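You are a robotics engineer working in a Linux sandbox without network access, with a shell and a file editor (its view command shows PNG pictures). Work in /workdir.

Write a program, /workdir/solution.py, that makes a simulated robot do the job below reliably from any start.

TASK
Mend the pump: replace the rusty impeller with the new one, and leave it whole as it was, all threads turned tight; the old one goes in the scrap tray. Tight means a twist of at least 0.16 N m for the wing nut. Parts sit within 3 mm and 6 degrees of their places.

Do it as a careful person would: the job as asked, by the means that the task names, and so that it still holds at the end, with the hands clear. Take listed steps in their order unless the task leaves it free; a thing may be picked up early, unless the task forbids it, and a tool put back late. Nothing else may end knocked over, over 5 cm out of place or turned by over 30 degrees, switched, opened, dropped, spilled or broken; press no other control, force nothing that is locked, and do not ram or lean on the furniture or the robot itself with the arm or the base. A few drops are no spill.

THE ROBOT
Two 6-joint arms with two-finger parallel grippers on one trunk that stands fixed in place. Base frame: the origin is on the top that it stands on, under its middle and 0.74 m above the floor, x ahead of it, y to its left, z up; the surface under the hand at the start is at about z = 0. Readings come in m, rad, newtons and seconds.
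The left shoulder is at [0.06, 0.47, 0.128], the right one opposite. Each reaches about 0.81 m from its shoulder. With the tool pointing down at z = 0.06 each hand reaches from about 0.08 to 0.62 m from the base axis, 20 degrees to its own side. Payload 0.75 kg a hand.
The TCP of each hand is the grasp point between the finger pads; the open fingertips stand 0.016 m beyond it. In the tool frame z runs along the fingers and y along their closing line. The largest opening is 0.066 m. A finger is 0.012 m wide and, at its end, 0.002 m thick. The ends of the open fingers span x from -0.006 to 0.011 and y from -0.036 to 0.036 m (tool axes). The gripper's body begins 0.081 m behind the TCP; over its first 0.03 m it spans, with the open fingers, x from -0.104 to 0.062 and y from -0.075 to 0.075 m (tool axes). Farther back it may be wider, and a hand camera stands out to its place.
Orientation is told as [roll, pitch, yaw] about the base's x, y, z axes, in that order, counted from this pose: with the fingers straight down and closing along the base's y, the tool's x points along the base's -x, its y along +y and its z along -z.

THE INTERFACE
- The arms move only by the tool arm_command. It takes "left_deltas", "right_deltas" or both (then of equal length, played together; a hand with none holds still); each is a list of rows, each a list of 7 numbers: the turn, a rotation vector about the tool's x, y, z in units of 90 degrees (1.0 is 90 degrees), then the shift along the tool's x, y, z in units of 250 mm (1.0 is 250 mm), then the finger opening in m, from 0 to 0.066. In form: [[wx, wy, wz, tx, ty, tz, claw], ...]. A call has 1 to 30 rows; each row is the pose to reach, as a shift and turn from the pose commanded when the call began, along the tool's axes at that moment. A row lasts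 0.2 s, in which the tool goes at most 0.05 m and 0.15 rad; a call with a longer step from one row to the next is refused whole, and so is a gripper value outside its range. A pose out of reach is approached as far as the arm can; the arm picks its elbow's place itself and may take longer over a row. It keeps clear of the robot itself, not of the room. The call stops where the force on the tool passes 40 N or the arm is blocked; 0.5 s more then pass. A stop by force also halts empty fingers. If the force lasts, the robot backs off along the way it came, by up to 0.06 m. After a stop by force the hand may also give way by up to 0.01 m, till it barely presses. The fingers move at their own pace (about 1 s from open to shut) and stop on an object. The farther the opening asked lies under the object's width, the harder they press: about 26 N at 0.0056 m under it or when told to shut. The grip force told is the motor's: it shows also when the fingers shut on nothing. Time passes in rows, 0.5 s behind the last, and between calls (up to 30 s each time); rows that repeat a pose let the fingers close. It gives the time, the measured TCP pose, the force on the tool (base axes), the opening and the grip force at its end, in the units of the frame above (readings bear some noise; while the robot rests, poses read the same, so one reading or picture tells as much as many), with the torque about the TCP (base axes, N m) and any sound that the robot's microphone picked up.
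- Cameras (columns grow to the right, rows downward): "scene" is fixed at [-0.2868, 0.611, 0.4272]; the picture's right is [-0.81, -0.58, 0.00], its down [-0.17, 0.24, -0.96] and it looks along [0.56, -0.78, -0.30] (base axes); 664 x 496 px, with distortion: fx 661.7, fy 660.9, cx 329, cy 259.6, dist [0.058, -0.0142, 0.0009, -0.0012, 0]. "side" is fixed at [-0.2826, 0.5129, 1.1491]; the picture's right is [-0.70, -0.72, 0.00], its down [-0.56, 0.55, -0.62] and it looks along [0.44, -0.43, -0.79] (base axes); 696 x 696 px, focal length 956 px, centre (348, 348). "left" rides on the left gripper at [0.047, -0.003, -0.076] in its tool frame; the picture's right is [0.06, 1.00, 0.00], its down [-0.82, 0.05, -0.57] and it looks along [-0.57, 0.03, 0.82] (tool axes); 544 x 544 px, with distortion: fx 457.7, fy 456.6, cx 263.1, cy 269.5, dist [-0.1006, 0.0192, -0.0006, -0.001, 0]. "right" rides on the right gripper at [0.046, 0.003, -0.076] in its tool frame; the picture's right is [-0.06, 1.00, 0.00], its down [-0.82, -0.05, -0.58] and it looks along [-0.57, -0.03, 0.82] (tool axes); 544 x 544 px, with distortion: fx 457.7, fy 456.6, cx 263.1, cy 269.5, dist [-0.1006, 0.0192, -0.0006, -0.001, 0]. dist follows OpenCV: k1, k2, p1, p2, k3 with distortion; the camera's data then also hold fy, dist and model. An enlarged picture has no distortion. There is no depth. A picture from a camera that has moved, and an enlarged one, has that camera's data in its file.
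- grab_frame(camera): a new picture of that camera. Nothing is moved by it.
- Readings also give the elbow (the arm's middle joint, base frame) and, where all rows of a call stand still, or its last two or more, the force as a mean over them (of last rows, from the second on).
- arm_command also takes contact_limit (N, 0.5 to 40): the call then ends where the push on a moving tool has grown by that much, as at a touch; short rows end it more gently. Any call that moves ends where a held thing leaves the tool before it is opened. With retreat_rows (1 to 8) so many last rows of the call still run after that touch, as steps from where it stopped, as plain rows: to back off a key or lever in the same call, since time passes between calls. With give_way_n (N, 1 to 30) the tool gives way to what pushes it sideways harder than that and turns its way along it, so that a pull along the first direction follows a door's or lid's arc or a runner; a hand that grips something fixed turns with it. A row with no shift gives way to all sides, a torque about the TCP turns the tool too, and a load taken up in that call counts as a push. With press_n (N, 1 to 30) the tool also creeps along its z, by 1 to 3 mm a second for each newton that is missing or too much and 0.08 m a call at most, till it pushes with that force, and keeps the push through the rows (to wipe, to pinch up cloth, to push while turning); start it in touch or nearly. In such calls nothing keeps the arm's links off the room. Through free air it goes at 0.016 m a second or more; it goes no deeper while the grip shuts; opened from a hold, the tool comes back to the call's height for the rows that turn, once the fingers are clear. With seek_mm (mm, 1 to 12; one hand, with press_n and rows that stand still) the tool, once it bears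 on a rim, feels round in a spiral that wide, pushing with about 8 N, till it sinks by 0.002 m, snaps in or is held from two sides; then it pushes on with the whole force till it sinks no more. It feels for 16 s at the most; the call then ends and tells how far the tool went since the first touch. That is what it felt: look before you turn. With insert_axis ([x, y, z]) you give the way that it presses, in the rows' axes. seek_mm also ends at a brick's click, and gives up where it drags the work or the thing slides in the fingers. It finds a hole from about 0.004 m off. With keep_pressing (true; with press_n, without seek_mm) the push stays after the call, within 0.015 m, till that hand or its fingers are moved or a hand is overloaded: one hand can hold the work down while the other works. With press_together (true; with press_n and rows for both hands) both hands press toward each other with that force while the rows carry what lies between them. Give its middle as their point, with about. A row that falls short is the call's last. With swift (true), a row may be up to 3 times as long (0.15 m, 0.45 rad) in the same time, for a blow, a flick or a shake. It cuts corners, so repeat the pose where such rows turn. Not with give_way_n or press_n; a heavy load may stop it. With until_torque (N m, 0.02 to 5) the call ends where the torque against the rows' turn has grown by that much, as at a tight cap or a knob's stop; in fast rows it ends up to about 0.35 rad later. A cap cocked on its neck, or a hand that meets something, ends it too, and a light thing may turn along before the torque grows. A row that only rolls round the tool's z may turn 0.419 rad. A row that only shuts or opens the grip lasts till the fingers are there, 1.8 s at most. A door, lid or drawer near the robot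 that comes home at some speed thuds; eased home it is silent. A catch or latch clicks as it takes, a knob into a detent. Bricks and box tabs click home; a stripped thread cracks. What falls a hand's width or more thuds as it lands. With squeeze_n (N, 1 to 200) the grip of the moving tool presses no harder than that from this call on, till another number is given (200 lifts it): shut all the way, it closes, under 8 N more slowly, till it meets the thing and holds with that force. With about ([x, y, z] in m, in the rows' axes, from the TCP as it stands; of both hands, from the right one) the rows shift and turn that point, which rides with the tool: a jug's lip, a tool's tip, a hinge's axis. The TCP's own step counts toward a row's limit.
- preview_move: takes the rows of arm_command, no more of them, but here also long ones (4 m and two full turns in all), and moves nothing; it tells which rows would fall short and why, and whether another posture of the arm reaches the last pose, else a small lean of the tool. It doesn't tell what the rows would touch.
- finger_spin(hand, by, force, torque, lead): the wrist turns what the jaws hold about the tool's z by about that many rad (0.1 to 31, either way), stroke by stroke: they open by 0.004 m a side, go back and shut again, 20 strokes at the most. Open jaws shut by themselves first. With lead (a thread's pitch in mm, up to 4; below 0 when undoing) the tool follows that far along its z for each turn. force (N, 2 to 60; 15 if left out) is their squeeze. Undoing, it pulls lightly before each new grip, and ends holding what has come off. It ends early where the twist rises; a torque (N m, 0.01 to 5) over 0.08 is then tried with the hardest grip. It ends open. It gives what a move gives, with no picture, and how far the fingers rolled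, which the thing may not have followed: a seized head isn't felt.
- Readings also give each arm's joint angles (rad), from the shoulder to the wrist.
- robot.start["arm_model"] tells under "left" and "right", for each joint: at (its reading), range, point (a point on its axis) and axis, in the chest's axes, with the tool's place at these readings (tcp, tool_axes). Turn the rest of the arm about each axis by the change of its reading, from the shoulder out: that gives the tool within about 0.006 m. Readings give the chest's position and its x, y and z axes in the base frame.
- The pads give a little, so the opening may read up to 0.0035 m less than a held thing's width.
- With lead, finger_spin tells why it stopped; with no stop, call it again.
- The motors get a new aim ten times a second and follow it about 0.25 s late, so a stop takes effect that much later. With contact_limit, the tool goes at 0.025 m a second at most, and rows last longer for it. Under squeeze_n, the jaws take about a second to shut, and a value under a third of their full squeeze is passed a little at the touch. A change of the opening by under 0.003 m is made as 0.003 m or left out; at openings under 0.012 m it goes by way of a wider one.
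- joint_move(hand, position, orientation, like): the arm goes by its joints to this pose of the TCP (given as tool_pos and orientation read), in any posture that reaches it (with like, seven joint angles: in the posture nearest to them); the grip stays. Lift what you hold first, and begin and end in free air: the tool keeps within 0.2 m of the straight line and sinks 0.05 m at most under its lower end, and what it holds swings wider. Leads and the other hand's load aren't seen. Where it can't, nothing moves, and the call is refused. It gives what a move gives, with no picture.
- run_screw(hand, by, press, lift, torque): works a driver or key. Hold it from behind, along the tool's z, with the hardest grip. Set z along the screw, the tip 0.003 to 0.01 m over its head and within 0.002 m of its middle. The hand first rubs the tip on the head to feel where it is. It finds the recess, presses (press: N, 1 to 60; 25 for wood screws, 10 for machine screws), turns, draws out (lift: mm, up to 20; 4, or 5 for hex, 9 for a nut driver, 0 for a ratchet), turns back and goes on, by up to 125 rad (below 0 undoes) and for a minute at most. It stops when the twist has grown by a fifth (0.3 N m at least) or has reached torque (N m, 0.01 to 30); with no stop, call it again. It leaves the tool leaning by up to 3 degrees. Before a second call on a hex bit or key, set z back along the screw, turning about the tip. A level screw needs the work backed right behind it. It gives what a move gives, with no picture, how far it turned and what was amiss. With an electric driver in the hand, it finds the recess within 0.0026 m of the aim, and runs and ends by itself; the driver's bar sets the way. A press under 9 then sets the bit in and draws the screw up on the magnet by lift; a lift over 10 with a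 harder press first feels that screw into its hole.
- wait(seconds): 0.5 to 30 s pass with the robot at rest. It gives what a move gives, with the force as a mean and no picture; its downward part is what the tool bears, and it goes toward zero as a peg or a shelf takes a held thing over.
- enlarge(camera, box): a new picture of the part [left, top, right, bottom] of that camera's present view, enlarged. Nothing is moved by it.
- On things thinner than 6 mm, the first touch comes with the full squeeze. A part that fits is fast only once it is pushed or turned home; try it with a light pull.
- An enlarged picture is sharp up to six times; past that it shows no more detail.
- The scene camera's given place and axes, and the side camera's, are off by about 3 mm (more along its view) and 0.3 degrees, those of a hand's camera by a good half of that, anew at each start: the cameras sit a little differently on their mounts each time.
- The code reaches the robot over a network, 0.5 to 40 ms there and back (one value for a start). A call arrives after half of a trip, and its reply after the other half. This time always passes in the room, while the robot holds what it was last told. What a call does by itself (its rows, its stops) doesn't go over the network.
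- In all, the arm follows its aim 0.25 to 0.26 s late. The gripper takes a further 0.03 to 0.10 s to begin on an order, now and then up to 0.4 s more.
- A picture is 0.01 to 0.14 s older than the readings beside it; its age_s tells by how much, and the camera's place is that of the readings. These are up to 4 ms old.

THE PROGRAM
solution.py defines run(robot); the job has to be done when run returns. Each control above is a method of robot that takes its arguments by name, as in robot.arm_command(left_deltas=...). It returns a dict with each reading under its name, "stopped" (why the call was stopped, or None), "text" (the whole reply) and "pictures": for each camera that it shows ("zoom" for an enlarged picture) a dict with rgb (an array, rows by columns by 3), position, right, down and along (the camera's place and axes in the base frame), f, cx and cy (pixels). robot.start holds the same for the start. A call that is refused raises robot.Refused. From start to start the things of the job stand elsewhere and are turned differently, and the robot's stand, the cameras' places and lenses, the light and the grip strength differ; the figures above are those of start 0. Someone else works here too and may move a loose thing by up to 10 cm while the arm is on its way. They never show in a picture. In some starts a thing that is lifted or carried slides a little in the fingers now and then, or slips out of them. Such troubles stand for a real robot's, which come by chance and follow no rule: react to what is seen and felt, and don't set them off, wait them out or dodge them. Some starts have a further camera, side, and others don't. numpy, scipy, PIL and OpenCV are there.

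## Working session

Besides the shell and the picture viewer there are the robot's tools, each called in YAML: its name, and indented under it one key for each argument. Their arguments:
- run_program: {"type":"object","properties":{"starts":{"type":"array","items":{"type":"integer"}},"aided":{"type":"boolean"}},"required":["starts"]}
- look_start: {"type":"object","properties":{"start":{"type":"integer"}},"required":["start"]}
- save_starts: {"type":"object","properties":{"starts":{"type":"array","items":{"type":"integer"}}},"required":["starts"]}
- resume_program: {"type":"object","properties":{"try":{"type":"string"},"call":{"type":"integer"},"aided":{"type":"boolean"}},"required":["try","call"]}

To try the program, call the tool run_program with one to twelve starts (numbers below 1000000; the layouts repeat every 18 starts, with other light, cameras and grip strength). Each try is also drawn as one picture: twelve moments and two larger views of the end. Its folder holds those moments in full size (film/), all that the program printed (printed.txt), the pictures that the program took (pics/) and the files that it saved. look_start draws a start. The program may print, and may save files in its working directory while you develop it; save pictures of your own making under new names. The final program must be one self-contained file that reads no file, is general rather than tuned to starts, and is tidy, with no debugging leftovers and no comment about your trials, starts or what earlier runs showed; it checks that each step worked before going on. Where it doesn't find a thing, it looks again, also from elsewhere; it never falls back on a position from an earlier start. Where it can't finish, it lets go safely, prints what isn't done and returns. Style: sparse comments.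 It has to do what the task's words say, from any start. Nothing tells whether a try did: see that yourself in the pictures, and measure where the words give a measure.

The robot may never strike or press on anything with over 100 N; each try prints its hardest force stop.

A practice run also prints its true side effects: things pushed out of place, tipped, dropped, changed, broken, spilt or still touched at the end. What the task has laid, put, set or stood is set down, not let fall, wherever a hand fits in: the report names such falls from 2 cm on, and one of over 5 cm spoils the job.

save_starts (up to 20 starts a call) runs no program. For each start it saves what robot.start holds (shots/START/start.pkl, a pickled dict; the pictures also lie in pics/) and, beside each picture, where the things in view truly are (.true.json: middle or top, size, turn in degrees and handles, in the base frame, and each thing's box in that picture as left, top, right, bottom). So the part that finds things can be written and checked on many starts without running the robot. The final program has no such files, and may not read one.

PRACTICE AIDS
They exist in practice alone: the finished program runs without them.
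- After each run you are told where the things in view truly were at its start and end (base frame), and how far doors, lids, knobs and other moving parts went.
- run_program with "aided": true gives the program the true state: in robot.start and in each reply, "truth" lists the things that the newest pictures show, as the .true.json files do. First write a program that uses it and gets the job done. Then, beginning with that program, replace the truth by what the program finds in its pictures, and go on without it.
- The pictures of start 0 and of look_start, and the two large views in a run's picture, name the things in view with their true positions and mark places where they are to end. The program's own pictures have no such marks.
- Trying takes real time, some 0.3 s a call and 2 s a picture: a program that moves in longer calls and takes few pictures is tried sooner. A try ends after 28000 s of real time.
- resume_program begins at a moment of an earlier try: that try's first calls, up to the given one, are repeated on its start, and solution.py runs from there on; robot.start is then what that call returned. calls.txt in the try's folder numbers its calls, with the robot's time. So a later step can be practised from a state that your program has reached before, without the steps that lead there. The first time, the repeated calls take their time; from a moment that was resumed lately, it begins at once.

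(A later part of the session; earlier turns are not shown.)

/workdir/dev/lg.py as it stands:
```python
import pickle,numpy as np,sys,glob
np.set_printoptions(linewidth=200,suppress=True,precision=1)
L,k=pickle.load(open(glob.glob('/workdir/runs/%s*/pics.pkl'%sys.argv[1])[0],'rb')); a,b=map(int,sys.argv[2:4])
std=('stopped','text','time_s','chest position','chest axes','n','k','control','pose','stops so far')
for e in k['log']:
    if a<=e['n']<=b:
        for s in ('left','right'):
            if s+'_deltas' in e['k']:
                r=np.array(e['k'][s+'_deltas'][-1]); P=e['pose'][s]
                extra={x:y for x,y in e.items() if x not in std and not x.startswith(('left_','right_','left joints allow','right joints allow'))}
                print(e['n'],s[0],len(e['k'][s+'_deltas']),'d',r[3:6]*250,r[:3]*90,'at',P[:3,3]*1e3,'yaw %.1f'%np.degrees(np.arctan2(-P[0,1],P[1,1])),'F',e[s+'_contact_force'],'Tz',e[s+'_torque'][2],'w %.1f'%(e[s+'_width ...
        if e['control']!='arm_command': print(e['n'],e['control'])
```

run_program:
  starts: [8,9,10,11,12,13,14,15,16,17]
  aided: true

```text
start 8: the program ran to its end; ended at 1010 s after 798 calls; force stops 0; side effects: none; picture: runs/035_start8/film.png
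truly, at the start (base frame, m): new impeller middle [0.298, -0.086, 0.014], turned 179.0 degrees; pump cover middle [0.31, 0.047, 0.109], turned -90.0 degrees; wing nut middle [0.31, 0.105, 0.113], turned -90.0 degrees; wing nut middle [0.31, -0.011, 0.113], turned -90.0 degrees; rusty impeller middle [0.31, 0.047, 0.094], turned -90.0 degrees; scrap top [0.406, 0.245, 0.004], turned -117.0 degrees; scrap tray middle [0.406, 0.245, 0.014], turned -117.0 degrees; pump leaflet middle [0.602, 0.105, 0.133], turned -89.0 degrees
truly, at the end (base frame, m): new impeller middle [0.31, 0.047, 0.094], turned 29.0 degrees; pump cover middle [0.31, 0.047, 0.109], turned -90.0 degrees; wing nut middle [0.31, 0.105, 0.113], turned -72.0 degrees; wing nut middle [0.31, -0.011, 0.113], turned 38.0 degrees; rusty impeller middle [0.406, 0.245, 0.018], turned -131.0 degrees; scrap top [0.406, 0.245, 0.004], turned -117.0 degrees; scrap tray middle [0.406, 0.245, 0.014], turned -117.0 degrees
done 798 1009.7

start 9: the program ran to its end; ended at 962 s after 762 calls; force stops 0; side effects: none; picture: runs/035_start9/film.png
truly, at the start (base frame, m): new impeller middle [0.17, 0.108, 0.014], turned -170.0 degrees; pump cover middle [0.26, 0.047, 0.109], turned -90.0 degrees; wing nut middle [0.26, 0.105, 0.113], turned -90.0 degrees; wing nut middle [0.26, -0.011, 0.113], turned -90.0 degrees; scrap top [0.232, 0.259, 0.004], turned -109.0 degrees; scrap tray middle [0.232, 0.259, 0.014], turned -109.0 degrees; pump leaflet middle [0.509, 0.116, 0.133], turned -81.0 degrees
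truly, at the end (base frame, m): new impeller middle [0.26, 0.047, 0.094], turned -151.0 degrees; pump cover middle [0.26, 0.047, 0.109], turned -91.0 degrees; wing nut middle [0.26, 0.105, 0.113], turned -74.0 degrees; wing nut middle [0.26, -0.011, 0.113], turned 30.0 degrees; rusty impeller middle [0.232, 0.258, 0.018], turned -129.0 degrees; scrap top [0.232, 0.259, 0.004], turned -109.0 degrees; scrap tray middle [0.232, 0.259, 0.014], turned -109.0 degrees; pump leaflet middle [0.509, 0.116, 0.133], turned -81.0 degrees
done 762 962.3

start 10: the program ran to its end; ended at 752 s after 658 calls; force stops 0; side effects: cp nut is still touched; picture: runs/035_start10/film.png
truly, at the start (base frame, m): new impeller middle [0.27, -0.074, 0.014], turned -132.0 degrees; pump cover middle [0.26, 0.047, 0.109], turned -90.0 degrees; wing nut middle [0.26, 0.105, 0.113], turned -90.0 degrees; wing nut middle [0.26, -0.011, 0.113], turned -90.0 degrees; rusty impeller middle [0.26, 0.047, 0.094], turned -90.0 degrees; scrap top [0.326, 0.185, 0.004], turned -75.0 degrees; scrap tray middle [0.326, 0.185, 0.014], turned -75.0 degrees; pump leaflet middle [0.551, -0.066, 0.133], turned -94.0 degrees
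truly, at the end (base frame, m): new impeller middle [0.26, 0.047, 0.094], turned -91.0 degrees; pump cover middle [0.26, 0.047, 0.109], turned -90.0 degrees; wing nut middle [0.261, 0.107, 0.124], turned -45.0 degrees; wing nut middle [0.14, -0.071, 0.011], turned -103.0 degrees; rusty impeller middle [0.327, 0.183, 0.018], turned -114.0 degrees; scrap top [0.326, 0.185, 0.004], turned -75.0 degrees; scrap tray middle [0.326, 0.185, 0.014], turned -75.0 degrees; pump leaflet middle [0.551, -0.066, 0.133], turned -94.0 degrees
While trying to fit the new impeller: the new impeller does not go on the shaft
[516] STOP stopped in row 6 (left hand): the held thing left the tool; the comman
[516] heard: thud
While trying to fit the cover: the cover slipped out of the fingers
fell cover at [167.  192.1 134.1] pump [261.3  43.9 100. ]
While trying to screw on the left wing nut: the left wing nut does not go on its stud
While trying to screw on the left wing nut: the left wing nut does not go on its stud
While trying to screw on the left wing nut: the left wing nut does not go on its stud
While trying to screw on the left wing nut: the left wing nut does not go on its stud
While trying to screw on the left wing nut: the left wing nut does not go on its stud
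FAILED screw on the left wing nut

start 11: the program ran to its end; ended at 787 s after 656 calls; force stops 11, the hardest at 41 N; side effects: none; picture: runs/035_start11/film.png
truly, at the start (base frame, m): new impeller middle [0.289, -0.258, 0.014], turned 50.0 degrees; pump cover middle [0.21, -0.003, 0.109], turned -90.0 degrees; wing nut middle [0.21, 0.055, 0.113], turned -90.0 degrees; wing nut middle [0.21, -0.061, 0.113], turned -90.0 degrees; rusty impeller middle [0.21, -0.003, 0.094], turned -90.0 degrees; scrap top [0.299, 0.235, 0.004], turned -120.0 degrees; scrap tray middle [0.299, 0.235, 0.014], turned -120.0 degrees; pump leaflet middle [0.5, -0.032, 0.133], turned -93.0 degrees
truly, at the end (base frame, m): new impeller middle [0.2, -0.002, 0.106], turned 6.0 degrees; pump cover middle [0.084, -0.14, 0.017], turned -120.0 degrees; wing nut middle [0.151, 0.146, 0.011], turned -104.0 degrees; wing nut middle [0.199, -0.157, 0.011], turned -91.0 degrees; rusty impeller middle [0.3, 0.234, 0.018], turned -122.0 degrees; scrap top [0.299, 0.235, 0.004], turned -120.0 degrees; pump leaflet middle [0.5, -0.032, 0.133], turned -93.0 degrees; scrap tray middle [0.299, 0.235, 0.014], turned -120.0 degrees; tool battery middle [0.23, 0.79, 0.168], turned -90.0 degrees
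[360] STOP stopped in row 2 (right hand): the force on the tool passed its limit 
[379] STOP stopped in row 2 (right hand): the force on the tool passed its limit 
[386] STOP stopped in row 2 (right hand): the force on the tool passed its limit 
[391] STOP stopped in row 2 (right hand): the force on the tool passed its limit 
[418] STOP stopped in row 2 (right hand): the force on the tool passed its limit 
[472] STOP stopped in row 2 (right hand): the force on the tool passed its limit 
[476] STOP stopped in row 1 (right hand): the force on the tool passed its limit 
[500] STOP stopped in row 2 (right hand): the force on the tool passed its limit 
[511] STOP stopped in row 2 (right hand): the force on the tool passed its limit 
[518] STOP stopped in row 2 (right hand): the force on the tool passed its limit 
[564] STOP stopped in row 2 (right hand): the force on the tool passed its limit 
While trying to fit the new impeller: the new impeller does not go home
While trying to fit the new impeller: the new impeller does not show on its seat
fell new impeller at [208.1  -7.4  85.5] pump [209.2  -7.4 100. ]
While trying to fit the new impeller: the new impeller was not found
fell new impeller at [208.1  -7.4  85.5] pump [209.2  -7.4 100. ]
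While trying to fit the new impeller: the new impeller was not found
fell new impeller at [208.1  -7.4  85.5] pump [209.2  -7.4 100. ]
While trying to fit the new impeller: the new impeller was not found
FAILED fit the new impeller

start 12: the program ran to its end; ended at 997 s after 787 calls; force stops 0; side effects: none; picture: runs/035_start12/film.png
truly, at the start (base frame, m): new impeller middle [0.332, -0.186, 0.014], turned -106.0 degrees; pump cover middle [0.26, 0.047, 0.109], turned -90.0 degrees; wing nut middle [0.26, 0.105, 0.113], turned -90.0 degrees; wing nut middle [0.26, -0.011, 0.113], turned -90.0 degrees; rusty impeller middle [0.26, 0.047, 0.094], turned -90.0 degrees; scrap top [0.21, 0.21, 0.004], turned 153.0 degrees; pump leaflet middle [0.524, 0.171, 0.133], turned -80.0 degrees; scrap tray middle [0.21, 0.21, 0.014], turned 153.0 degrees
truly, at the end (base frame, m): new impeller middle [0.26, 0.047, 0.094], turned -151.0 degrees; pump cover middle [0.26, 0.047, 0.109], turned -90.0 degrees; wing nut middle [0.26, 0.105, 0.113], turned -86.0 degrees; wing nut middle [0.26, -0.011, 0.113], turned 46.0 degrees; rusty impeller middle [0.211, 0.208, 0.018], turned -129.0 degrees; scrap top [0.21, 0.21, 0.004], turned 153.0 degrees; scrap tray middle [0.21, 0.21, 0.014], turned 153.0 degrees; pump leaflet middle [0.524, 0.171, 0.133], turned -80.0 degrees
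done 787 996.6

start 13: the program ran to its end; ended at 988 s after 795 calls; force stops 0; side effects: none; picture: runs/035_start13/film.png
truly, at the start (base frame, m): new impeller middle [0.292, -0.136, 0.014], turned -80.0 degrees; pump cover middle [0.31, -0.003, 0.109], turned -90.0 degrees; wing nut middle [0.31, 0.055, 0.113], turned -90.0 degrees; wing nut middle [0.31, -0.061, 0.113], turned -90.0 degrees; rusty impeller middle [0.31, -0.003, 0.094], turned -90.0 degrees; scrap top [0.294, 0.17, 0.004], turned -44.0 degrees; scrap tray middle [0.294, 0.17, 0.014], turned -44.0 degrees; pump leaflet middle [0.533, 0.049, 0.133], turned -75.0 degrees
truly, at the end (base frame, m): new impeller middle [0.31, -0.003, 0.094], turned -31.0 degrees; pump cover middle [0.31, -0.003, 0.109], turned -90.0 degrees; wing nut middle [0.31, 0.055, 0.113], turned -73.0 degrees; wing nut middle [0.31, -0.061, 0.113], turned 46.0 degrees; rusty impeller middle [0.296, 0.169, 0.018], turned -144.0 degrees; scrap top [0.294, 0.17, 0.004], turned -44.0 degrees; scrap tray middle [0.294, 0.17, 0.014], turned -44.0 degrees
done 795 988.3

start 14: the program ran to its end; ended at 1017 s after 807 calls; force stops 0; side effects: none; picture: runs/035_start14/film.png
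truly, at the start (base frame, m): new impeller middle [0.171, -0.005, 0.014], turned 34.0 degrees; pump cover middle [0.26, -0.053, 0.109], turned -90.0 degrees; wing nut middle [0.26, 0.005, 0.113], turned -90.0 degrees; wing nut middle [0.26, -0.111, 0.113], turned -90.0 degrees; scrap top [0.242, 0.119, 0.004], turned -101.0 degrees; scrap tray middle [0.242, 0.119, 0.014], turned -101.0 degrees; pump leaflet middle [0.537, 0.045, 0.133], turned -89.0 degrees
truly, at the end (base frame, m): new impeller middle [0.26, -0.053, 0.094], turned 89.0 degrees; pump cover middle [0.26, -0.053, 0.109], turned -90.0 degrees; wing nut middle [0.26, 0.005, 0.113], turned -64.0 degrees; wing nut middle [0.26, -0.111, 0.113], turned 34.0 degrees; rusty impeller middle [0.243, 0.116, 0.018], turned -96.0 degrees; scrap top [0.242, 0.119, 0.004], turned -101.0 degrees; scrap tray middle [0.242, 0.119, 0.014], turned -101.0 degrees
[261] STOP stopped in row 10 (right hand): the held thing left the tool; the comm
[261] heard: thud
While trying to take off the cover: the cover slipped out of the fingers
fell cover at [ 109.1 -152.4   70.1] pump [258.9 -54.3 100. ]
[413] STOP stopped in row 1 (right hand): the held thing left the tool; the comma
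While trying to fit the new impeller: the new impeller slipped out of the fingers
fell new impeller at [171.7  -6.1  26.6] pump [258.9 -54.3 100. ]
done 807 1016.6

start 15: the program ran to its end; ended at 1672 s after 1605 calls; force stops 102, the hardest at 40 N; side effects: cp impeller is still touched; picture: runs/035_start15/film.png
truly, at the start (base frame, m): new impeller middle [0.351, -0.184, 0.014], turned 114.0 degrees; pump cover middle [0.31, -0.003, 0.109], turned -90.0 degrees; wing nut middle [0.31, 0.055, 0.113], turned -90.0 degrees; wing nut middle [0.31, -0.061, 0.113], turned -90.0 degrees; rusty impeller middle [0.31, -0.003, 0.094], turned -90.0 degrees; scrap top [0.273, 0.158, 0.004], turned -138.0 degrees; scrap tray middle [0.273, 0.158, 0.014], turned -138.0 degrees; pump leaflet middle [0.543, -0.042, 0.133], turned -91.0 degrees
truly, at the end (base frame, m): new impeller middle [0.31, -0.003, 0.094], turned 90.0 degrees; pump cover middle [0.118, -0.123, 0.017], turned -89.0 degrees; wing nut middle [0.16, 0.004, 0.011], turned -43.0 degrees; wing nut middle [0.24, -0.151, 0.011], turned -88.0 degrees; rusty impeller middle [0.274, 0.157, 0.018], turned -129.0 degrees; scrap top [0.273, 0.158, 0.004], turned -138.0 degrees; scrap tray middle [0.273, 0.158, 0.014], turned -138.0 degrees; pump leaflet middle [0.543, -0.042, 0.133], turned -91.0 degrees
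it 
[1334] STOP stopped in row 2 (right hand): the force on the tool passed its limit 
[1339] STOP stopped in row 2 (right hand): the force on the tool passed its limit 
[1363] STOP stopped in row 2 (right hand): the force on the tool passed its limit 
[1368] STOP stopped in row 2 (right hand): the force on the tool passed its limit 
[1371] STOP stopped in row 2 (right hand): the force on the tool passed its limit 
[1376] STOP stopped in row 2 (right hand): the force on the tool passed its limit 
[1379] STOP stopped in row 2 (right hand): the force on the tool passed its limit 
While trying to fit the new impeller: the new impeller does not go home
[1410] STOP stopped in row 2 (right hand): the force on the tool passed its limit 
[1415] STOP stopped in row 2 (right hand): the force on the tool passed its limit 
[1418] STOP stopped in row 2 (right hand): the force on the tool passed its limit 
[1446] STOP stopped in row 2 (right hand): the force on the tool passed its limit 
[1451] STOP stopped in row 2 (right hand): the force on the tool passed its limit 
[1476] STOP stopped in row 2 (right hand): the force on the tool passed its limit 
[1483] STOP stopped in row 2 (right hand): the force on the tool passed its limit 
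[1486] STOP stopped in row 2 (right hand): the force on the tool passed its limit 
[1491] STOP stopped in row 2 (right hand): the force on the tool passed its limit 
[1494] STOP stopped in row 2 (right hand): the force on the tool passed its limit 
[1515] STOP stopped in row 2 (right hand): the force on the tool passed its limit 
[1520] STOP stopped in row 2 (right hand): the force on the tool passed its limit 
[1525] STOP stopped in row 2 (right hand): the force on the tool passed its limit 
[1528] STOP stopped in row 2 (right hand): the force on the tool passed its limit 
[1550] STOP stopped in row 2 (right hand): the force on the tool passed its limit 
[1555] STOP stopped in row 2 (right hand): the force on the tool passed its limit 
[1564] STOP stopped in row 2 (right hand): the force on the tool passed its limit 
[1569] STOP stopped in row 2 (right hand): the force on the tool passed its limit 
[1574] STOP stopped in row 2 (right hand): the force on the tool passed its limit 
[1597] STOP stopped in row 2 (right hand): the force on the tool passed its limit 
[1602] STOP stopped in row 2 (right hand): the force on the tool passed its limit 
While trying to fit the new impeller: the new impeller does not go home
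FAILED fit the new impeller

start 16: the program ran to its end; ended at 974 s after 768 calls; force stops 0; side effects: none; picture: runs/035_start16/film.png
truly, at the start (base frame, m): new impeller middle [0.312, -0.116, 0.014], turned -33.0 degrees; pump cover middle [0.31, -0.003, 0.109], turned -90.0 degrees; wing nut middle [0.31, 0.055, 0.113], turned -90.0 degrees; wing nut middle [0.31, -0.061, 0.113], turned -90.0 degrees; rusty impeller middle [0.31, -0.003, 0.094], turned -90.0 degrees; scrap top [0.389, 0.122, 0.004], turned 172.0 degrees; scrap tray middle [0.389, 0.122, 0.014], turned 172.0 degrees; pump leaflet middle [0.611, -0.133, 0.133], turned -85.0 degrees
truly, at the end (base frame, m): new impeller middle [0.31, -0.003, 0.094], turned 29.0 degrees; pump cover middle [0.31, -0.003, 0.109], turned -90.0 degrees; wing nut middle [0.31, 0.055, 0.113], turned -72.0 degrees; wing nut middle [0.31, -0.061, 0.113], turned 37.0 degrees; rusty impeller middle [0.39, 0.123, 0.018], turned -89.0 degrees; scrap top [0.389, 0.122, 0.004], turned 172.0 degrees; scrap tray middle [0.389, 0.122, 0.014], turned 172.0 degrees; tool battery middle [0.33, 0.79, 0.168], turned -90.0 degrees
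While trying to fit the new impeller: the new impeller sits badly in the fingers
done 768 973.6

start 17: the program ran to its end; ended at 657 s after 561 calls; force stops 0; side effects: cp nut is still touched; picture: runs/035_start17/film.png
truly, at the start (base frame, m): new impeller middle [0.202, -0.237, 0.014], turned -44.0 degrees; pump cover middle [0.16, 0.047, 0.109], turned -90.0 degrees; wing nut middle [0.16, 0.105, 0.113], turned -90.0 degrees; wing nut middle [0.16, -0.011, 0.113], turned -90.0 degrees; rusty impeller middle [0.16, 0.047, 0.094], turned -90.0 degrees; scrap top [0.164, 0.281, 0.004], turned -76.0 degrees; pump leaflet middle [0.383, 0.071, 0.133], turned -90.0 degrees; scrap tray middle [0.164, 0.281, 0.014], turned -76.0 degrees
truly, at the end (base frame, m): new impeller middle [0.16, 0.047, 0.094], turned -31.0 degrees; pump cover middle [0.16, 0.047, 0.109], turned -90.0 degrees; wing nut middle [0.159, 0.108, 0.124], turned -45.0 degrees; wing nut middle [0.141, -0.105, 0.011], turned -109.0 degrees; rusty impeller middle [0.164, 0.281, 0.018], turned -118.0 degrees; scrap top [0.164, 0.281, 0.004], turned -76.0 degrees; scrap tray middle [0.164, 0.281, 0.014], turned -76.0 degrees; pump leaflet middle [0.383, 0.071, 0.133], turned -90.0 degrees
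While trying to screw on the left wing nut: the left wing nut does not go on its stud
While trying to screw on the left wing nut: the left wing nut does not go on its stud
While trying to screw on the left wing nut: the left wing nut does not go on its stud
While trying to screw on the left wing nut: the left wing nut does not go on its stud
While trying to screw on the left wing nut: the left wing nut does not go on its stud
FAILED screw on the left wing nut
```

```bash
cd /workdir; for i in 10 17; do echo "--- $i"; sed -n '/==== s8/,$p' runs/035_start$i/notes.txt | sed 's/wing nut//; s/share //' | cut -c1-140 | head -24; done; echo; sed -n '/==== s6/,/==== s8/p' runs/035_start10/notes.txt | cut -c1-150
```

```text
--- 10
[564] ==== s8, t=669
[567] inspect left  score 0.43 1.00 [ 0.5 -0.3 -0.  -0.  -0.  46.7] | true [-0.6 -3.1  0.1  0.  -0.  -0.3] tilt 0
[573] last look left  score 0.43 1.00 [-0.2  0.4  0.4  0.  -0.  -0.3] | true [-0.8 -2.7  0.5  0.  -0.  -0.5] tilt 0
[578] shut left  0.0155
[580] grip left  score 0.44 0.96 [ 0.   0.2  0.5 -0.3 -0.5 -0. ] | true [-0.9 -2.4  0.8 -0.1 -0.5 -0.5] tilt 1
[582] grip left  score 0.48 0.96 [-0.  -0.2  0.4 -0.2 -0.4  0.1] | true [-1.  -0.9  1.  -0.6 -0.4  0. ] tilt 1
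[582] pump pump score 0.46 0.29 [-0.6  0.1 -0.5 -0.1  0.  -0.1]
[585] grip left  score 0.49 0.96 [-0.1 -0.1  0.1 -0.2  0.1  0.1] | true [-0.4 -0.8  1.2 -0.3  0.2 -0.2] tilt 0
[585] pump pump score 0.46 0.29 [-0.4  0.2 -0.3 -0.1  0.  -0. ]
[590] on stud 0.0122 [ 2.5  2.3 12.2  0.5 -0.4 -0.1]
While trying to screw on the left : the left wing nut does not go on its stud
[590] ==== t590, t=694
[593] grip left  score 0.50 0.96 [ 0.   0.1 -0.1  0.1  0.1 -0. ] | true [-0.4 -0.2  1.4 -0.   0.1 -0.3] tilt 0
[593] pump pump score 0.46 0.29 [-0.6  0.4 -0.4 -0.1  0.1 -0. ]
[606] on stud 0.0122 [ 0.9  1.9 12.2  0.6 -0.3 -0.1]
While trying to screw on the left : the left wing nut does not go on its stud
[606] ==== t606, t=708
[609] grip left  score 0.49 0.96 [-0.  -0.1  0.1 -0.2  0.1  0. ] | true [-0.4 -0.5  1.1 -0.3  0.  -0.3] tilt 0
[609] pump pump score 0.46 0.30 [-0.4  0.3 -0.3 -0.   0.  -0.1]
[614] grip left  score 0.50 0.96 [-0.  -0.   0.  -0.   0.1  0. ] | true [-1.4  0.1  0.4 -0.1  0.1  0.7] tilt 0
[614] pump pump score 0.47 0.29 [-0.5  0.3 -0.3 -0.1  0.  -0. ]
[619] on stud 0.0120 [ 1.3  1.1 12.   0.2 -0.2 -0.2]
While trying to screw on the left : the left wing nut does not go on its stud
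[619] ==== t619, t=719
--- 17
[475] ==== s8, t=581
[478] inspect left  score 0.45 1.00 [ 0.4 -0.2  0.1  0.  -0.  18.7] | true [-1.4 -1.2  0.2  0.  -0.  -0.3] tilt 0
[482] last look left  score 0.41 1.00 [ 0.1  0.4  0.4 -0.  -0.   0. ] | true [-1.4 -0.9  0.6 -0.  -0.  -0.3] tilt 0
[484] shut left  0.0154
[486] grip left  score 0.52 0.98 [ 0.9  0.3  0.3  0.1 -0.1  0.1] | true [-2.  -1.2  1.  -0.  -0.1 -0.3] tilt 0
[488] grip left  score 0.52 0.98 [ 0.   0.   0.1  0.1 -0.1  0. ] | true [-0.7 -0.5  1.2  0.1 -0.1  0.7] tilt 0
[488] pump pump score 0.49 0.28 [-0.4  0.3 -0.3  0.   0.1 -0.1]
[497] on stud 0.0119 [-2.2  1.2 11.9  0.2  0.3  0.1]
While trying to screw on the left : the left wing nut does not go on its stud
[497] ==== t497, t=602
[500] grip left  score 0.51 0.98 [-0.  0. -0.  0. -0. -0.] | true [-1.2 -0.1  0.5 -0.3 -0.   0.1] tilt 1
[500] pump pump score 0.50 0.29 [-0.4  0.4 -0.4  0.   0.  -0.1]
[509] on stud 0.0118 [-1.4  1.4 11.8  0.2  0.4  0.2]
While trying to screw on the left : the left wing nut does not go on its stud
[509] ==== t509, t=613
[512] grip left  score 0.51 0.98 [ 0.  -0.   0.1  0.1 -0.1  0. ] | true [-0.3 -0.8  1.1 -0.1 -0.2 -0.1] tilt 0
[512] pump pump score 0.49 0.29 [-0.2  0.3 -0.3 -0.   0.  -0.1]
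[528] on stud 0.0119 [-1.7  1.6 11.9  0.4  0.4  0.2]
While trying to screw on the left : the left wing nut does not go on its stud
[528] ==== t528, t=629
[531] grip left  score 0.52 0.98 [ 0.   0.  -0.   0.1 -0.1 -0. ] | true [-0.2  0.3  0.5 -0.2 -0.1  0. ] tilt 1
[531] pump pump score 0.49 0.29 [-0.2  0.6 -0.4  0.   0.  -0.1]
[549] on stud 0.0121 [-1.4  1.8 12.1  0.1  0.3  0.1]
While trying to screw on the left : the left wing nut does not go on its stud

[413] ==== s6, t=514
[415] inspect new impeller score 0.43 share 1.00 [ 3.9 -0.6 -0.3 -0.   0.  18.2] | true [ 3.2 -0.5 -0.3 -0.   0.   0.2] tilt 0
[418] last look new impeller score 0.43 share 0.98 [ 0.1  0.9 -0.1  0.  -0.1 -0.2] | true [ 3.3  0.4 -0.4 -0.  -0.1  0. ] tilt 0
[426] shut new impeller 0.0173
[428] grip new impeller score 0.40 share 0.79 [ 0.   0.4 -0.3  0.3 -0.3 -0. ] | true [ 2.8  0.3 -1.  -0.1 -0.5 -0.1] tilt 0
[430] grip new impeller score 0.39 share 0.79 [-0.6  0.1  0.9  0.1  0.2  0.5] | true [0.4 0.  1.  0.3 0.2 0.1] tilt 0
[430] pump pump score 0.46 share 0.55 [ 0.4  0.1  0.2 -0.1 -0.1 -0. ]
[454] pushed 0.0145 20.0000 17.9000 8
While trying to fit the new impeller: the new impeller does not go on the shaft
[454] ==== t454, t=560
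[457] grip SLID 0.22 new impeller score 0.40 share 0.79 [-1.6  0.4  4.   1.1  4.6  1.7] | true [-0.6  0.3  0.9  2.9  3.7  1. ] tilt 5
[457] pump pump score 0.47 share 0.53 [ 0.3  0.3  0.6 -0.1 -0.1  0. ]
[461] grip new impeller score 0.40 share 0.79 [ 0.1 -0.  -0.2  0.1  0.1 -0.2] | true [-0.3  0.6  0.4  0.2 -0.2  0.9] tilt 0
[461] pump pump score 0.46 share 0.50 [ 0.2  0.2  0.5 -0.  -0.1 -0. ]
[490] pushed -0.0008 29.0000 28.3000 1
[496] impeller at 0.0006
[497] ==== s7, t=599
[500] inspect cover score 0.46 share 1.00 [ 0.5 -1.   0.3 -0.1 -0.  -0.3] | true [-2.3 -3.1  0.3 -0.1 -0.  -0.3] tilt 0
[505] last look cover score 0.45 share 0.80 [-0.5  1.1  0.3 -0.   0.   0.1] | true [-2.8 -2.   0.6 -0.   0.  -0.2] tilt 0
[513] shut cover 0.0293
[515] grip cover score 0.40 share 0.69 [ 0.1  0.   0.2 -0.3 -0.2 -0.4] | true [-2.2 -1.2  0.3 -0.2 -0.3  0.3] tilt 0
[516] STOP stopped in row 6 (left hand): the held thing left the tool; the comman
[516] heard: thud
While trying to fit the cover: the cover slipped out of the fingers
[517] ==== t517, t=621
fell cover at [167.  192.1 134.1] pump [261.3  43.9 100. ]
[521] inspect cover score 0.06 share 1.00 [-10.9  -2.6  -0.2  -0.    0.   12.2] | true [ -1.2 -28.5  -0.2  -0.    0.   22.2] tilt 0
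[521] inspect cover score 0.44 share 0.96 [  5.1  13.5   0.4   0.   -0.  -10.1] | true [-2.2 -2.4  0.4  0.  -0.  -0.1] tilt 0
[523] inspect cover score 0.45 share 1.00 [ -0.8  -0.6  -0.1  -0.   -0.  -10.4] | true [-3.1 -3.   0.3 -0.  -0.  -0.4] tilt 0
[528] last look cover score 0.44 share 0.82 [-0.3  1.1  0.3 -0.  -0.   0.2] | true [-3.4 -1.9  0.7 -0.  -0.  -0.1] tilt 0
[536] shut cover 0.0290
[538] grip cover score 0.39 share 0.70 [-0.   0.1  0.2 -0.1 -0.2 -0. ] | true [-2.4 -1.4  0.3  0.1 -0.1  0.1] tilt 0
[540] grip cover score 0.39 share 0.70 [-0.1  0.   0.2  0.   0.1  0. ] | true [ 1.1  0.1 -0.1  0.1  0.1 -0.3] tilt 0
[540] pump pump score 0.47 share 0.14 [ 0.6  0.1  0.4  0.  -0.  -0. ]
[561] cover -0.0006 [ 0.1  0.4 -0.6  0.3 -0.3 -0.3]
[564] ==== s8, t=669
```

```bash
cd /workdir; for i in 11 15 16; do echo "--- $i"; sed -n '/==== s6/,/==== s7/p' runs/035_start$i/notes.txt | grep -v STOP | sed 's/impeller//; s/share //' | cut -c1-140 | head -26; done; grep "impeller at" runs/035_start15/notes.txt | head -5
```

```text
--- 11
[314] ==== s6, t=415
[318] inspect new  score 0.41 1.00 [-0.3 -0.4  1.3 -0.  -0.  20.3] | true [ 1.6 -0.6  1.3 -0.  -0.   0.3] tilt 0
[323] last look new  score 0.39 0.98 [-0.   0.1  0.3  0.   0.   0.2] | true [ 1.6 -0.5  1.5 -0.   0.   0.5] tilt 0
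[329] shut new  0.0171
[331] grip new  score 0.36 0.77 [ 0.1 -0.   0.2  0.  -0.2  0.3] | true [ 1.5 -0.7  1.3 -0.1 -0.1  0.9] tilt 0
[333] grip new  score 0.37 0.77 [-0.2 -0.   0.1  0.4  0.2 -0. ] | true [-0.6  0.2  0.6  0.3  0.6  1.1] tilt 0
[333] pump pump score 0.44 0.55 [ 0.2 -0.3 -0.1 -0.1 -0.1  0. ]
[398] pushed 0.0033 33.0000 39.7000 8
[403]  at 0.0061
[404] shut new  0.0167
[428] pushed 0.0050 33.0000 29.1000 8
[431]  at 0.0057
[432] shut new  0.0167
[448] pushed 0.0055 32.0000 37.2000 8
[455]  at 0.0052
[456] shut new  0.0167
[480] pushed 0.0054 31.0000 37.4000 8
[487]  at 0.0047
[488] shut new  0.0167
[519] pushed 0.0057 29.0000 -1.9000 8
[525]  at 0.0078
[526] shut new  0.0171
[547] pushed 0.0050 32.0000 28.0000 8
[551]  at 0.0060
[552] shut new  0.0167
[571] pushed 0.0057 33.0000 40.1000 8
--- 15
[482] ==== s6, t=588
[486] inspect new  score 0.42 1.00 [ 0.1  0.4 -0.7 -0.  -0.  23.7] | true [-2.1  0.1 -0.7 -0.   0.  -0.3] tilt 0
[489] last look new  score 0.37 0.96 [ 0.3 -0.4  0.8 -0.1  0.  -0.1] | true [-1.7 -0.2  0.1  0.   0.1 -0.4] tilt 0
[497] shut new  0.0174
[499] grip new  score 0.39 0.79 [ 0.1 -0.1 -0.3 -0.5 -0.3 -0.3] | true [-1.4 -0.4  0.1  0.  -0.9  0.4] tilt 0
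[501] grip new  score 0.34 0.79 [-0.2  0.1  0.2  0.5  0.2  0.1] | true [ 0.6  0.1 -0.1 -0.1  1.9  0.5] tilt 1
[501] pump pump score 0.43 0.38 [ 0.6 -0.5  0.  -0.  -0.1 -0. ]
[514] grip new  score 0.35 0.79 [-0.2 -0.1  0.4  0.   0.2  0.2] | true [ 0.1 -0.4  1.1  0.1  0.1  0.1] tilt 0
[514] pump pump score 0.44 0.37 [ 0.6 -0.4  0.   0.  -0.1 -0. ]
[543] pushed -0.0002 29.0000 29.3000 1
[546]  at 0.0049
[547] shut new  0.0174
[570] pushed 0.0051 34.0000 28.1000 8
[574]  at 0.0051
[575] shut new  0.0174
[603] pushed 0.0052 30.0000 -0.4000 8
[610]  at 0.0049
[611] shut new  0.0174
[639] pushed 0.0052 30.0000 -1.1000 8
[647]  at 0.0049
[648] shut new  0.0174
[673] pushed 0.0050 32.0000 0.4000 8
[678]  at 0.0050
[679] shut new  0.0174
[706] pushed 0.0045 32.0000 36.9000 8
[712]  at 0.0049
--- 16
[331] ==== s6, t=440
[335] inspect new  score 0.44 0.91 [ 0.3 -0.2 -0.6  0.  -0.  -3.1] | true [ 0.4 -1.1 -0.6  0.  -0.  -0.1] tilt 0
[341] last look new  score 0.42 0.97 [-0.4 -0.4  0.1  0.  -0.1 -0.1] | true [ 0.  -1.5 -0.5  0.1 -0.1 -0.2] tilt 0
[349] shut new  0.0167
[351] grip new  score 0.39 0.73 [-0.5 -0.3  0.2  0.5 -0.7 -0.3] | true [-0.4 -0.3  0.6  0.7 -0.3  0.5] tilt 0
[353] grip new  score 0.38 0.74 [-0.4 -0.   0.8 -0.2  0.3  0.2] | true [ 0.3 -0.8  0.7 -0.1  0.1  1. ] tilt 1
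[355] grip new  score 0.41 0.74 [ 0.1 -0.   0.  -0.4 -0.3  0.1] | true [ 0.2 -0.8  1.4 -0.3 -0.6 -0.1] tilt 1
[357] set down new  [-0.2 -0.1  0.7  0.1  0.   0.2]
While trying to fit the new : the new impeller sits badly in the fingers
[360] ==== t360, t=475
[364] inspect new  score 0.44 1.00 [ -0.    0.4   0.2   0.   -0.  -33.3] | true [-0.5  0.3  0.2 -0.  -0.  -0.2] tilt 0
[367] last look new  score 0.41 0.98 [-0.  -0.3  0.3 -0.   0.   0. ] | true [-0.5 -0.1  0.5 -0.   0.  -0.2] tilt 0
[370] shut new  0.0173
[372] grip new  score 0.40 0.77 [-0.2 -0.3  0.5  0.1 -0.1  0.5] | true [-0.3 -0.6  1.5 -0.5 -0.   0.3] tilt 0
[374] grip new  score 0.39 0.77 [-0.   0.   0.1  0.1 -0.1  0.1] | true [-0.3 -0.1  0.5  1.7 -0.   1.3] tilt 1
[374] pump pump score 0.47 0.53 [-0.  -0.5 -1.2 -0.1 -0.   0. ]
[380] grip new  score 0.39 0.77 [-0.1  0.   0.   0.1  0.  -0. ] | true [-0.5 -0.8  1.  -0.3  0.   0.9] tilt 0
[380] pump pump score 0.48 0.52 [ 0.  -0.4 -0.  -0.1 -0.1 -0.1]
[400] pushed -0.0026 29.0000 29.8000 1
[404]  at -0.0002
[405] ==== s7, t=518
[288] impeller at 0.0014
[311] impeller at 0.0034
[330] impeller at 0.0041
[350] impeller at 0.0049
[374] impeller at 0.0066
```

```bash
cd /workdir; ls -l --time-style=full-iso runs/035_start*/notes.txt solution.py | awk '{print $7,$9}' | cut -c1-60 | tr '\n' ' '; echo; grep "seat new" runs/035_start1[15]/notes.txt | cut -c1-170; python3 dev/lg.py 035_start15 522 575 | cut -c1-125
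```

```text
22:40:50.435234565 runs/035_start10/notes.txt 22:41:33.414654493 runs/035_start11/notes.txt 22:44:31.214611395 runs/035_start12/notes.txt 22:44:38.262178845 runs/035_start13/notes.txt 22:44:59.745542765 runs/035_start14/notes.txt 22:57:44.515278061 runs/035_start15/notes.txt 22:43:45.042454119 runs/035_start16/notes.txt 22:39:47.558207752 runs/035_start17/notes.txt 22:44:38.457326194 runs/035_start8/notes.txt 22:44:08.499952689 runs/035_start9/notes.txt 22:29:05.118753415 solution.py 
runs/035_start11/notes.txt:[577] seat new impeller score 0.13 share 1.00 [  0.9  -1.1   8.6  -0.3  -0.3 -18.9] | true [10.9 -2.1 -3.4  0.1 -0.5  5.1] tilt 40
runs/035_start11/notes.txt:[579] seat new impeller score 0.09 share 1.00 [-0.4  0.2 11.4  0.7  0.2 19.8] | true [  9.6  -0.8  -0.6   0.4   0.7 -16.2] tilt 40
runs/035_start15/notes.txt:[741] seat new impeller score 0.48 share 0.98 [ 0.9 -0.1 -0.7  0.2 -0.3  3.3] | true [ 0.9 -0.1 -0.7  0.5  0.4  0.1] tilt 0
runs/035_start15/notes.txt:[950] seat new impeller score 0.49 share 0.97 [ 0.7 -0.1 -0.6  0.1 -0.2  3. ] | true [ 0.7 -0.1 -0.6 -0.4 -0.2 -0.1] tilt 0
runs/035_start15/notes.txt:[1157] seat new impeller score 0.48 share 0.95 [ 0.4 -0.1 -0.7  0.5 -0.3  1.1] | true [ 0.4 -0.1 -0.7  0.4  0.7  0. ] tilt 0
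runs/035_start15/notes.txt:[1388] seat new impeller score 0.48 share 0.97 [ 0.8 -0.  -0.8  0.5 -0.3  0.9] | true [ 0.8 -0.  -0.8 -0.4 -0.8 -0.2] tilt 0
522 r 1 d [-0.2  1.1 -2.5] [-0.2 -0.1  0. ] at [308.7  -4.8 132.4] yaw 21.2 F [-0.9, -1.8, -3.6] Tz -0.02 w 17.4 
523 r 1 d [-2.4  0.5 -0.3] [-0.2 -0.6 -0.1] at [310.2  -1.9 135.2] yaw 21.1 F [2.5, 3.3, -0.5] Tz 0.0 w 17.4 
524 r 1 d [ 3.5 -3.2  5.5] [0.9 1.  0.1] at [308.7  -4.9 128.6] yaw 21.2 F [4.6, 8.6, 0.9] Tz -0.02 w 17.4 
525 r 1 d [-0.3  1.9 -5.7] [-0.5 -0.2 -0.1] at [308.2  -5.7 129.4] yaw 21.1 F [1.6, 2.7, -2.1] Tz 0.01 w 17.4 
526 r 1 d [-1.7  0.3 -2.4] [-0.  -0.4  0.1] at [308.5  -5.5 134.9] yaw 21.2 F [-2.2, -4.2, -3.7] Tz -0.01 w 17.4 
527 r 2 d [ 2.9 -3.4 17.2] [ 1.4  1.5 -0.1] at [308.4  -6.7 130.7] yaw 21.2 F [0.4, 1.5, 1.1] Tz -0.01 w 17.4 
528 r 2 d [ 0.1 -0.2  4.2] [ 0. -0.  0.] at [308.3  -6.7 130. ] yaw 21.2 F [1.7, 4.3, 10.2] Tz -0.04 w 17.4 
529 r 2 d [ 0.  -0.   0.6] [ 0. -0.  0.] at [308.4  -6.7 130. ] yaw 21.2 F [1.3, 2.8, 9.3] Tz -0.03 w 17.4 
530 r 2 d [ 0.7 -1.2  5.1] [0.5 0.5 0. ] at [308.6  -6.4 129.9] yaw 21.2 F [-1.2, 1.1, 12.6] Tz 0.01 w 17.4 
531 r 2 d [ 0.7 -1.2  5.2] [0.5 0.5 0. ] at [308.5  -6.4 129.9] yaw 21.2 F [-0.6, 0.6, 12.7] Tz -0.09 w 17.4 
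532 r 2 d [ 0.7 -1.1  5.1] [0.5 0.5 0. ] at [308.5  -6.4 129.8] yaw 21.2 F [-0.2, 0.4, 16.6] Tz -0.01 w 17.4 
533 r 2 d [ 0.  -0.   0.1] [ 0.  -0.   1.7] at [308.4  -6.3 129.9] yaw 19.9 F [-0.5, 1.8, 17.4] Tz 0.14 w 17.4 
534 r 2 d [ 0.  0. -0.] [-0.   0.  -5.2] at [309.3  -4.3 123.2] yaw 24.6 F [2.9, 5.9, 11.8] Tz -0.06 w 17.4 
535 r 2 d [ 0.1 -0.2  6.6] [ 0.  -0.   3.5] at [309.2  -4.1 120.3] yaw 21.9 F [1.4, 4.6, 13.0] Tz 0.07 w 17.4 
536 r 2 d [ 0.  -0.1  2.9] [-0. -0.  0.] at [309.2  -4.2 117. ] yaw 21.9 F [1.9, 5.8, 14.0] Tz 0.04 w 17.4 
537 r 2 d [ 0.  -0.1  3.3] [-0. -0.  0.] at [309.2  -4.2 114.3] yaw 22.0 F [2.2, 5.2, 13.7] Tz 0.06 w 17.4 
538 r 2 d [ 0.  -0.1  2.7] [-0. -0.  0.] at [309.3  -4.2 111.4] yaw 22.0 F [0.8, 2.6, 14.8] Tz 0.05 w 17.4 
539 r 2 d [ 0.  -0.1  3. ] [-0. -0.  0.] at [309.2  -4.3 111.3] yaw 22.0 F [2.0, 4.7, 17.6] Tz 0.03 w 17.4 
540 r 2 d [ 0.9 -1.3  5.1] [0.5 0.5 0. ] at [309.2  -4.4 111.3] yaw 21.9 F [0.7, 4.0, 20.8] Tz 0.01 w 17.4 
541 r 2 d [ 0.9 -1.2  5. ] [ 0.5  0.5 -0. ] at [309.2  -4.4 111.3] yaw 21.8 F [0.1, 0.2, 21.3] Tz 0.06 w 17.4 
542 r 2 d [ 0.9 -1.2  5. ] [ 0.5  0.5 -0. ] at [309.2  -4.4 111.2] yaw 21.8 F [-0.1, -0.4, 24.6] Tz 0.04 w 17.4 
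543 r 2 d [ 0.9 -1.2  5.1] [ 0.5  0.5 -0. ] at [309.2  -4.4 111.1] yaw 21.7 F [-1.2, -0.3, 29.3] Tz 0.05 w 17.4 
544 r 3 d [ -6.5  10.  -49.5] [-4.9 -4.7 -0. ] at [309.3  -4.5 111.5] yaw 21.4 F [2.4, 3.2, 1.8] Tz 0.07 w 17.4 
545 r 1 d [0. 0. 0.] [0. 0. 0.] at [308.9  -4.  111.6] yaw 21.4 F [-1.4, -1.1, 0.1] Tz -0.03 w 26.4 
546 r 2 d [ 1.5 -2.2  7.9] [0.8 0.8 0. ] at [309.3  -4.4 111.4] yaw 21.4 F [1.7, 4.4, 7.9] Tz -0.02 w 26.4 
547 r 1 d [0. 0. 0.] [0. 0. 0.] at [309.2  -4.6 111.4] yaw 21.5 F [-2.6, -4.0, 1.8] Tz -0.04 w 17.4 
548 r 2 d [ 0.9 -1.3  5.2] [0.5 0.5 0. ] at [309.2  -4.6 111.3] yaw 21.5 F [-2.0, -3.9, 5.0] Tz -0.02 w 17.4 
549 r 2 d [ 0.9 -1.3  5.2] [0.5 0.5 0. ] at [309.2  -4.5 111.4] yaw 21.5 F [-2.5, -3.5, 9.8] Tz -0.04 w 17.4 
550 r 2 d [ 0.9 -1.3  5. ] [0.5 0.5 0. ] at [309.2  -4.5 111.3] yaw 21.5 F [0.8, 1.0, 14.1] Tz -0.01 w 17.4 
551 r 2 d [ 0.9 -1.3  5.1] [0.5 0.5 0. ] at [309.2  -4.5 111.3] yaw 21.5 F [1.1, 3.6, 18.5] Tz -0.01 w 17.4 
552 r 2 d [ 0.9 -1.3  5. ] [0.5 0.5 0. ] at [309.2  -4.4 111.2] yaw 21.6 F [0.6, 3.6, 21.6] Tz -0.03 w 17.4 
553 r 2 d [ 0.9 -1.2  5.1] [ 0.5  0.5 -0. ] at [309.2  -4.4 111.1] yaw 21.6 F [-2.9, -3.9, 21.6] Tz 0.01 w 17.4 
554 r 2 d [ 0.  -0.   0.1] [ 0. -0.  0.] at [309.2  -4.4 111.1] yaw 21.6 F [-2.9, -3.1, 21.0] Tz -0.03 w 17.4 
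555 r 2 d [ 0.9 -1.2  5. ] [ 0.5  0.5 -0. ] at [309.2  -4.4 111.1] yaw 21.6 F [-0.4, 1.1, 24.0] Tz 0.04 w 17.4 
556 r 2 d [ 0.9 -1.2  5. ] [ 0.5  0.5 -0. ] at [309.2  -4.4 111. ] yaw 21.6 F [-1.5, 0.8, 28.8] Tz -0.05 w 17.4 
557 r 2 d [-0.5 -1.3  0.1] [-0.5 -0.2 -0. ] at [309.2  -4.4 111. ] yaw 21.7 F [1.9, 6.1, 31.7] Tz -0.15 w 17.4 
558 r 2 d [ 1.5  3.8 -0. ] [1.5 0.5 0. ] at [309.1  -4.  111.2] yaw 21.5 F [-2.4, -4.2, 24.8] Tz -0.01 w 17.4 
559 r 2 d [-1.2 -6.4  5.1] [-1.5 -0.3 -0.1] at [309.1  -4.6 111. ] yaw 21.9 F [3.7, 11.0, 36.0] Tz -0.04 w 17.4 
560 r 2 d [2.7 6.9 0. ] [2.4 1.  0.1] at [308.9  -3.8 111.1] yaw 21.4 F [-2.4, -2.4, 26.0] Tz 0.07 w 17.4 
561 r 2 d [-2.5 -9.8  5.5] [-2.3 -0.7 -0.2] at [308.9  -4.7 111.4] yaw 22.1 F [-2.8, -5.8, -2.3] Tz 0.02 w 17.4 {'stopped in 
562 joint_move
563 r 3 d [13.2 -9.  49.5] [7.  6.8 0.7] at [308.8  -3.5 111.3] yaw 20.9 F [-1.4, -4.0, 23.5] Tz 0.04 w 17.4 
564 r 2 d [ -3.3 -11.9   6. ] [-3.4 -1.  -0.2] at [308.5  -4.7 111.2] yaw 22.5 F [4.1, 14.8, 35.1] Tz -0.13 w 17.4 
565 r 2 d [ 4.3 11.5 -0.1] [3.8 1.6 0.2] at [308.8  -3.3 111.2] yaw 21.1 F [-1.1, -4.9, 26.5] Tz -0.01 w 17.4 
566 r 2 d [ -3.7 -13.    6. ] [-3.1 -1.2 -0.3] at [308.4  -4.8 111.4] yaw 22.6 F [-3.1, -5.5, -3.7] Tz 0.0 w 17.4 {'stopped i
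567 joint_move
568 r 3 d [13.7 -9.9 51. ] [7.8 7.5 1.2] at [308.3  -3.5 111.2] yaw 21.1 F [-2.6, -5.2, 25.6] Tz 0.09 w 17.4 
569 r 2 d [ -3.4 -12.3   6.2] [-3.3 -1.1 -0.2] at [308.6  -4.8 111.3] yaw 22.6 F [3.0, 11.1, 38.1] Tz -0.13 w 17.4 
570 r 2 d [ 4.4 11.8 -0.3] [3.7 1.6 0.2] at [308.5  -3.7 111.6] yaw 21.4 F [-3.3, -6.3, 28.1] Tz 0.05 w 17.4 
571 r 3 d [ -8.6   3.4 -58.7] [-7.6 -6.4  0. ] at [308.7  -4.1 111.7] yaw 21.6 F [0.9, 3.3, 5.0] Tz -0.06 w 17.4 
572 r 1 d [0. 0. 0.] [0. 0. 0.] at [310.   -2.3 111.8] yaw 21.6 F [-0.1, -0.2, -1.1] Tz 0.01 w 26.4 
573 r 2 d [ 1.5 -2.2  8.2] [0.8 0.8 0. ] at [310.4  -2.1 111.6] yaw 21.5 F [1.9, 6.3, 6.5] Tz 0.02 w 26.4 
574 r 2 d [ 0.8 -1.1  4.3] [0.4 0.4 0. ] at [310.4  -2.1 111.6] yaw 21.5 F [3.1, 7.2, 9.1] Tz -0.05 w 26.4 
575 r 1 d [0. 0. 0.] [0. 0. 0.] at [310.5  -3.6 111.2] yaw 21.4 F [-0.8, 0.8, 4.9] Tz -0.04 w 17.4 
```

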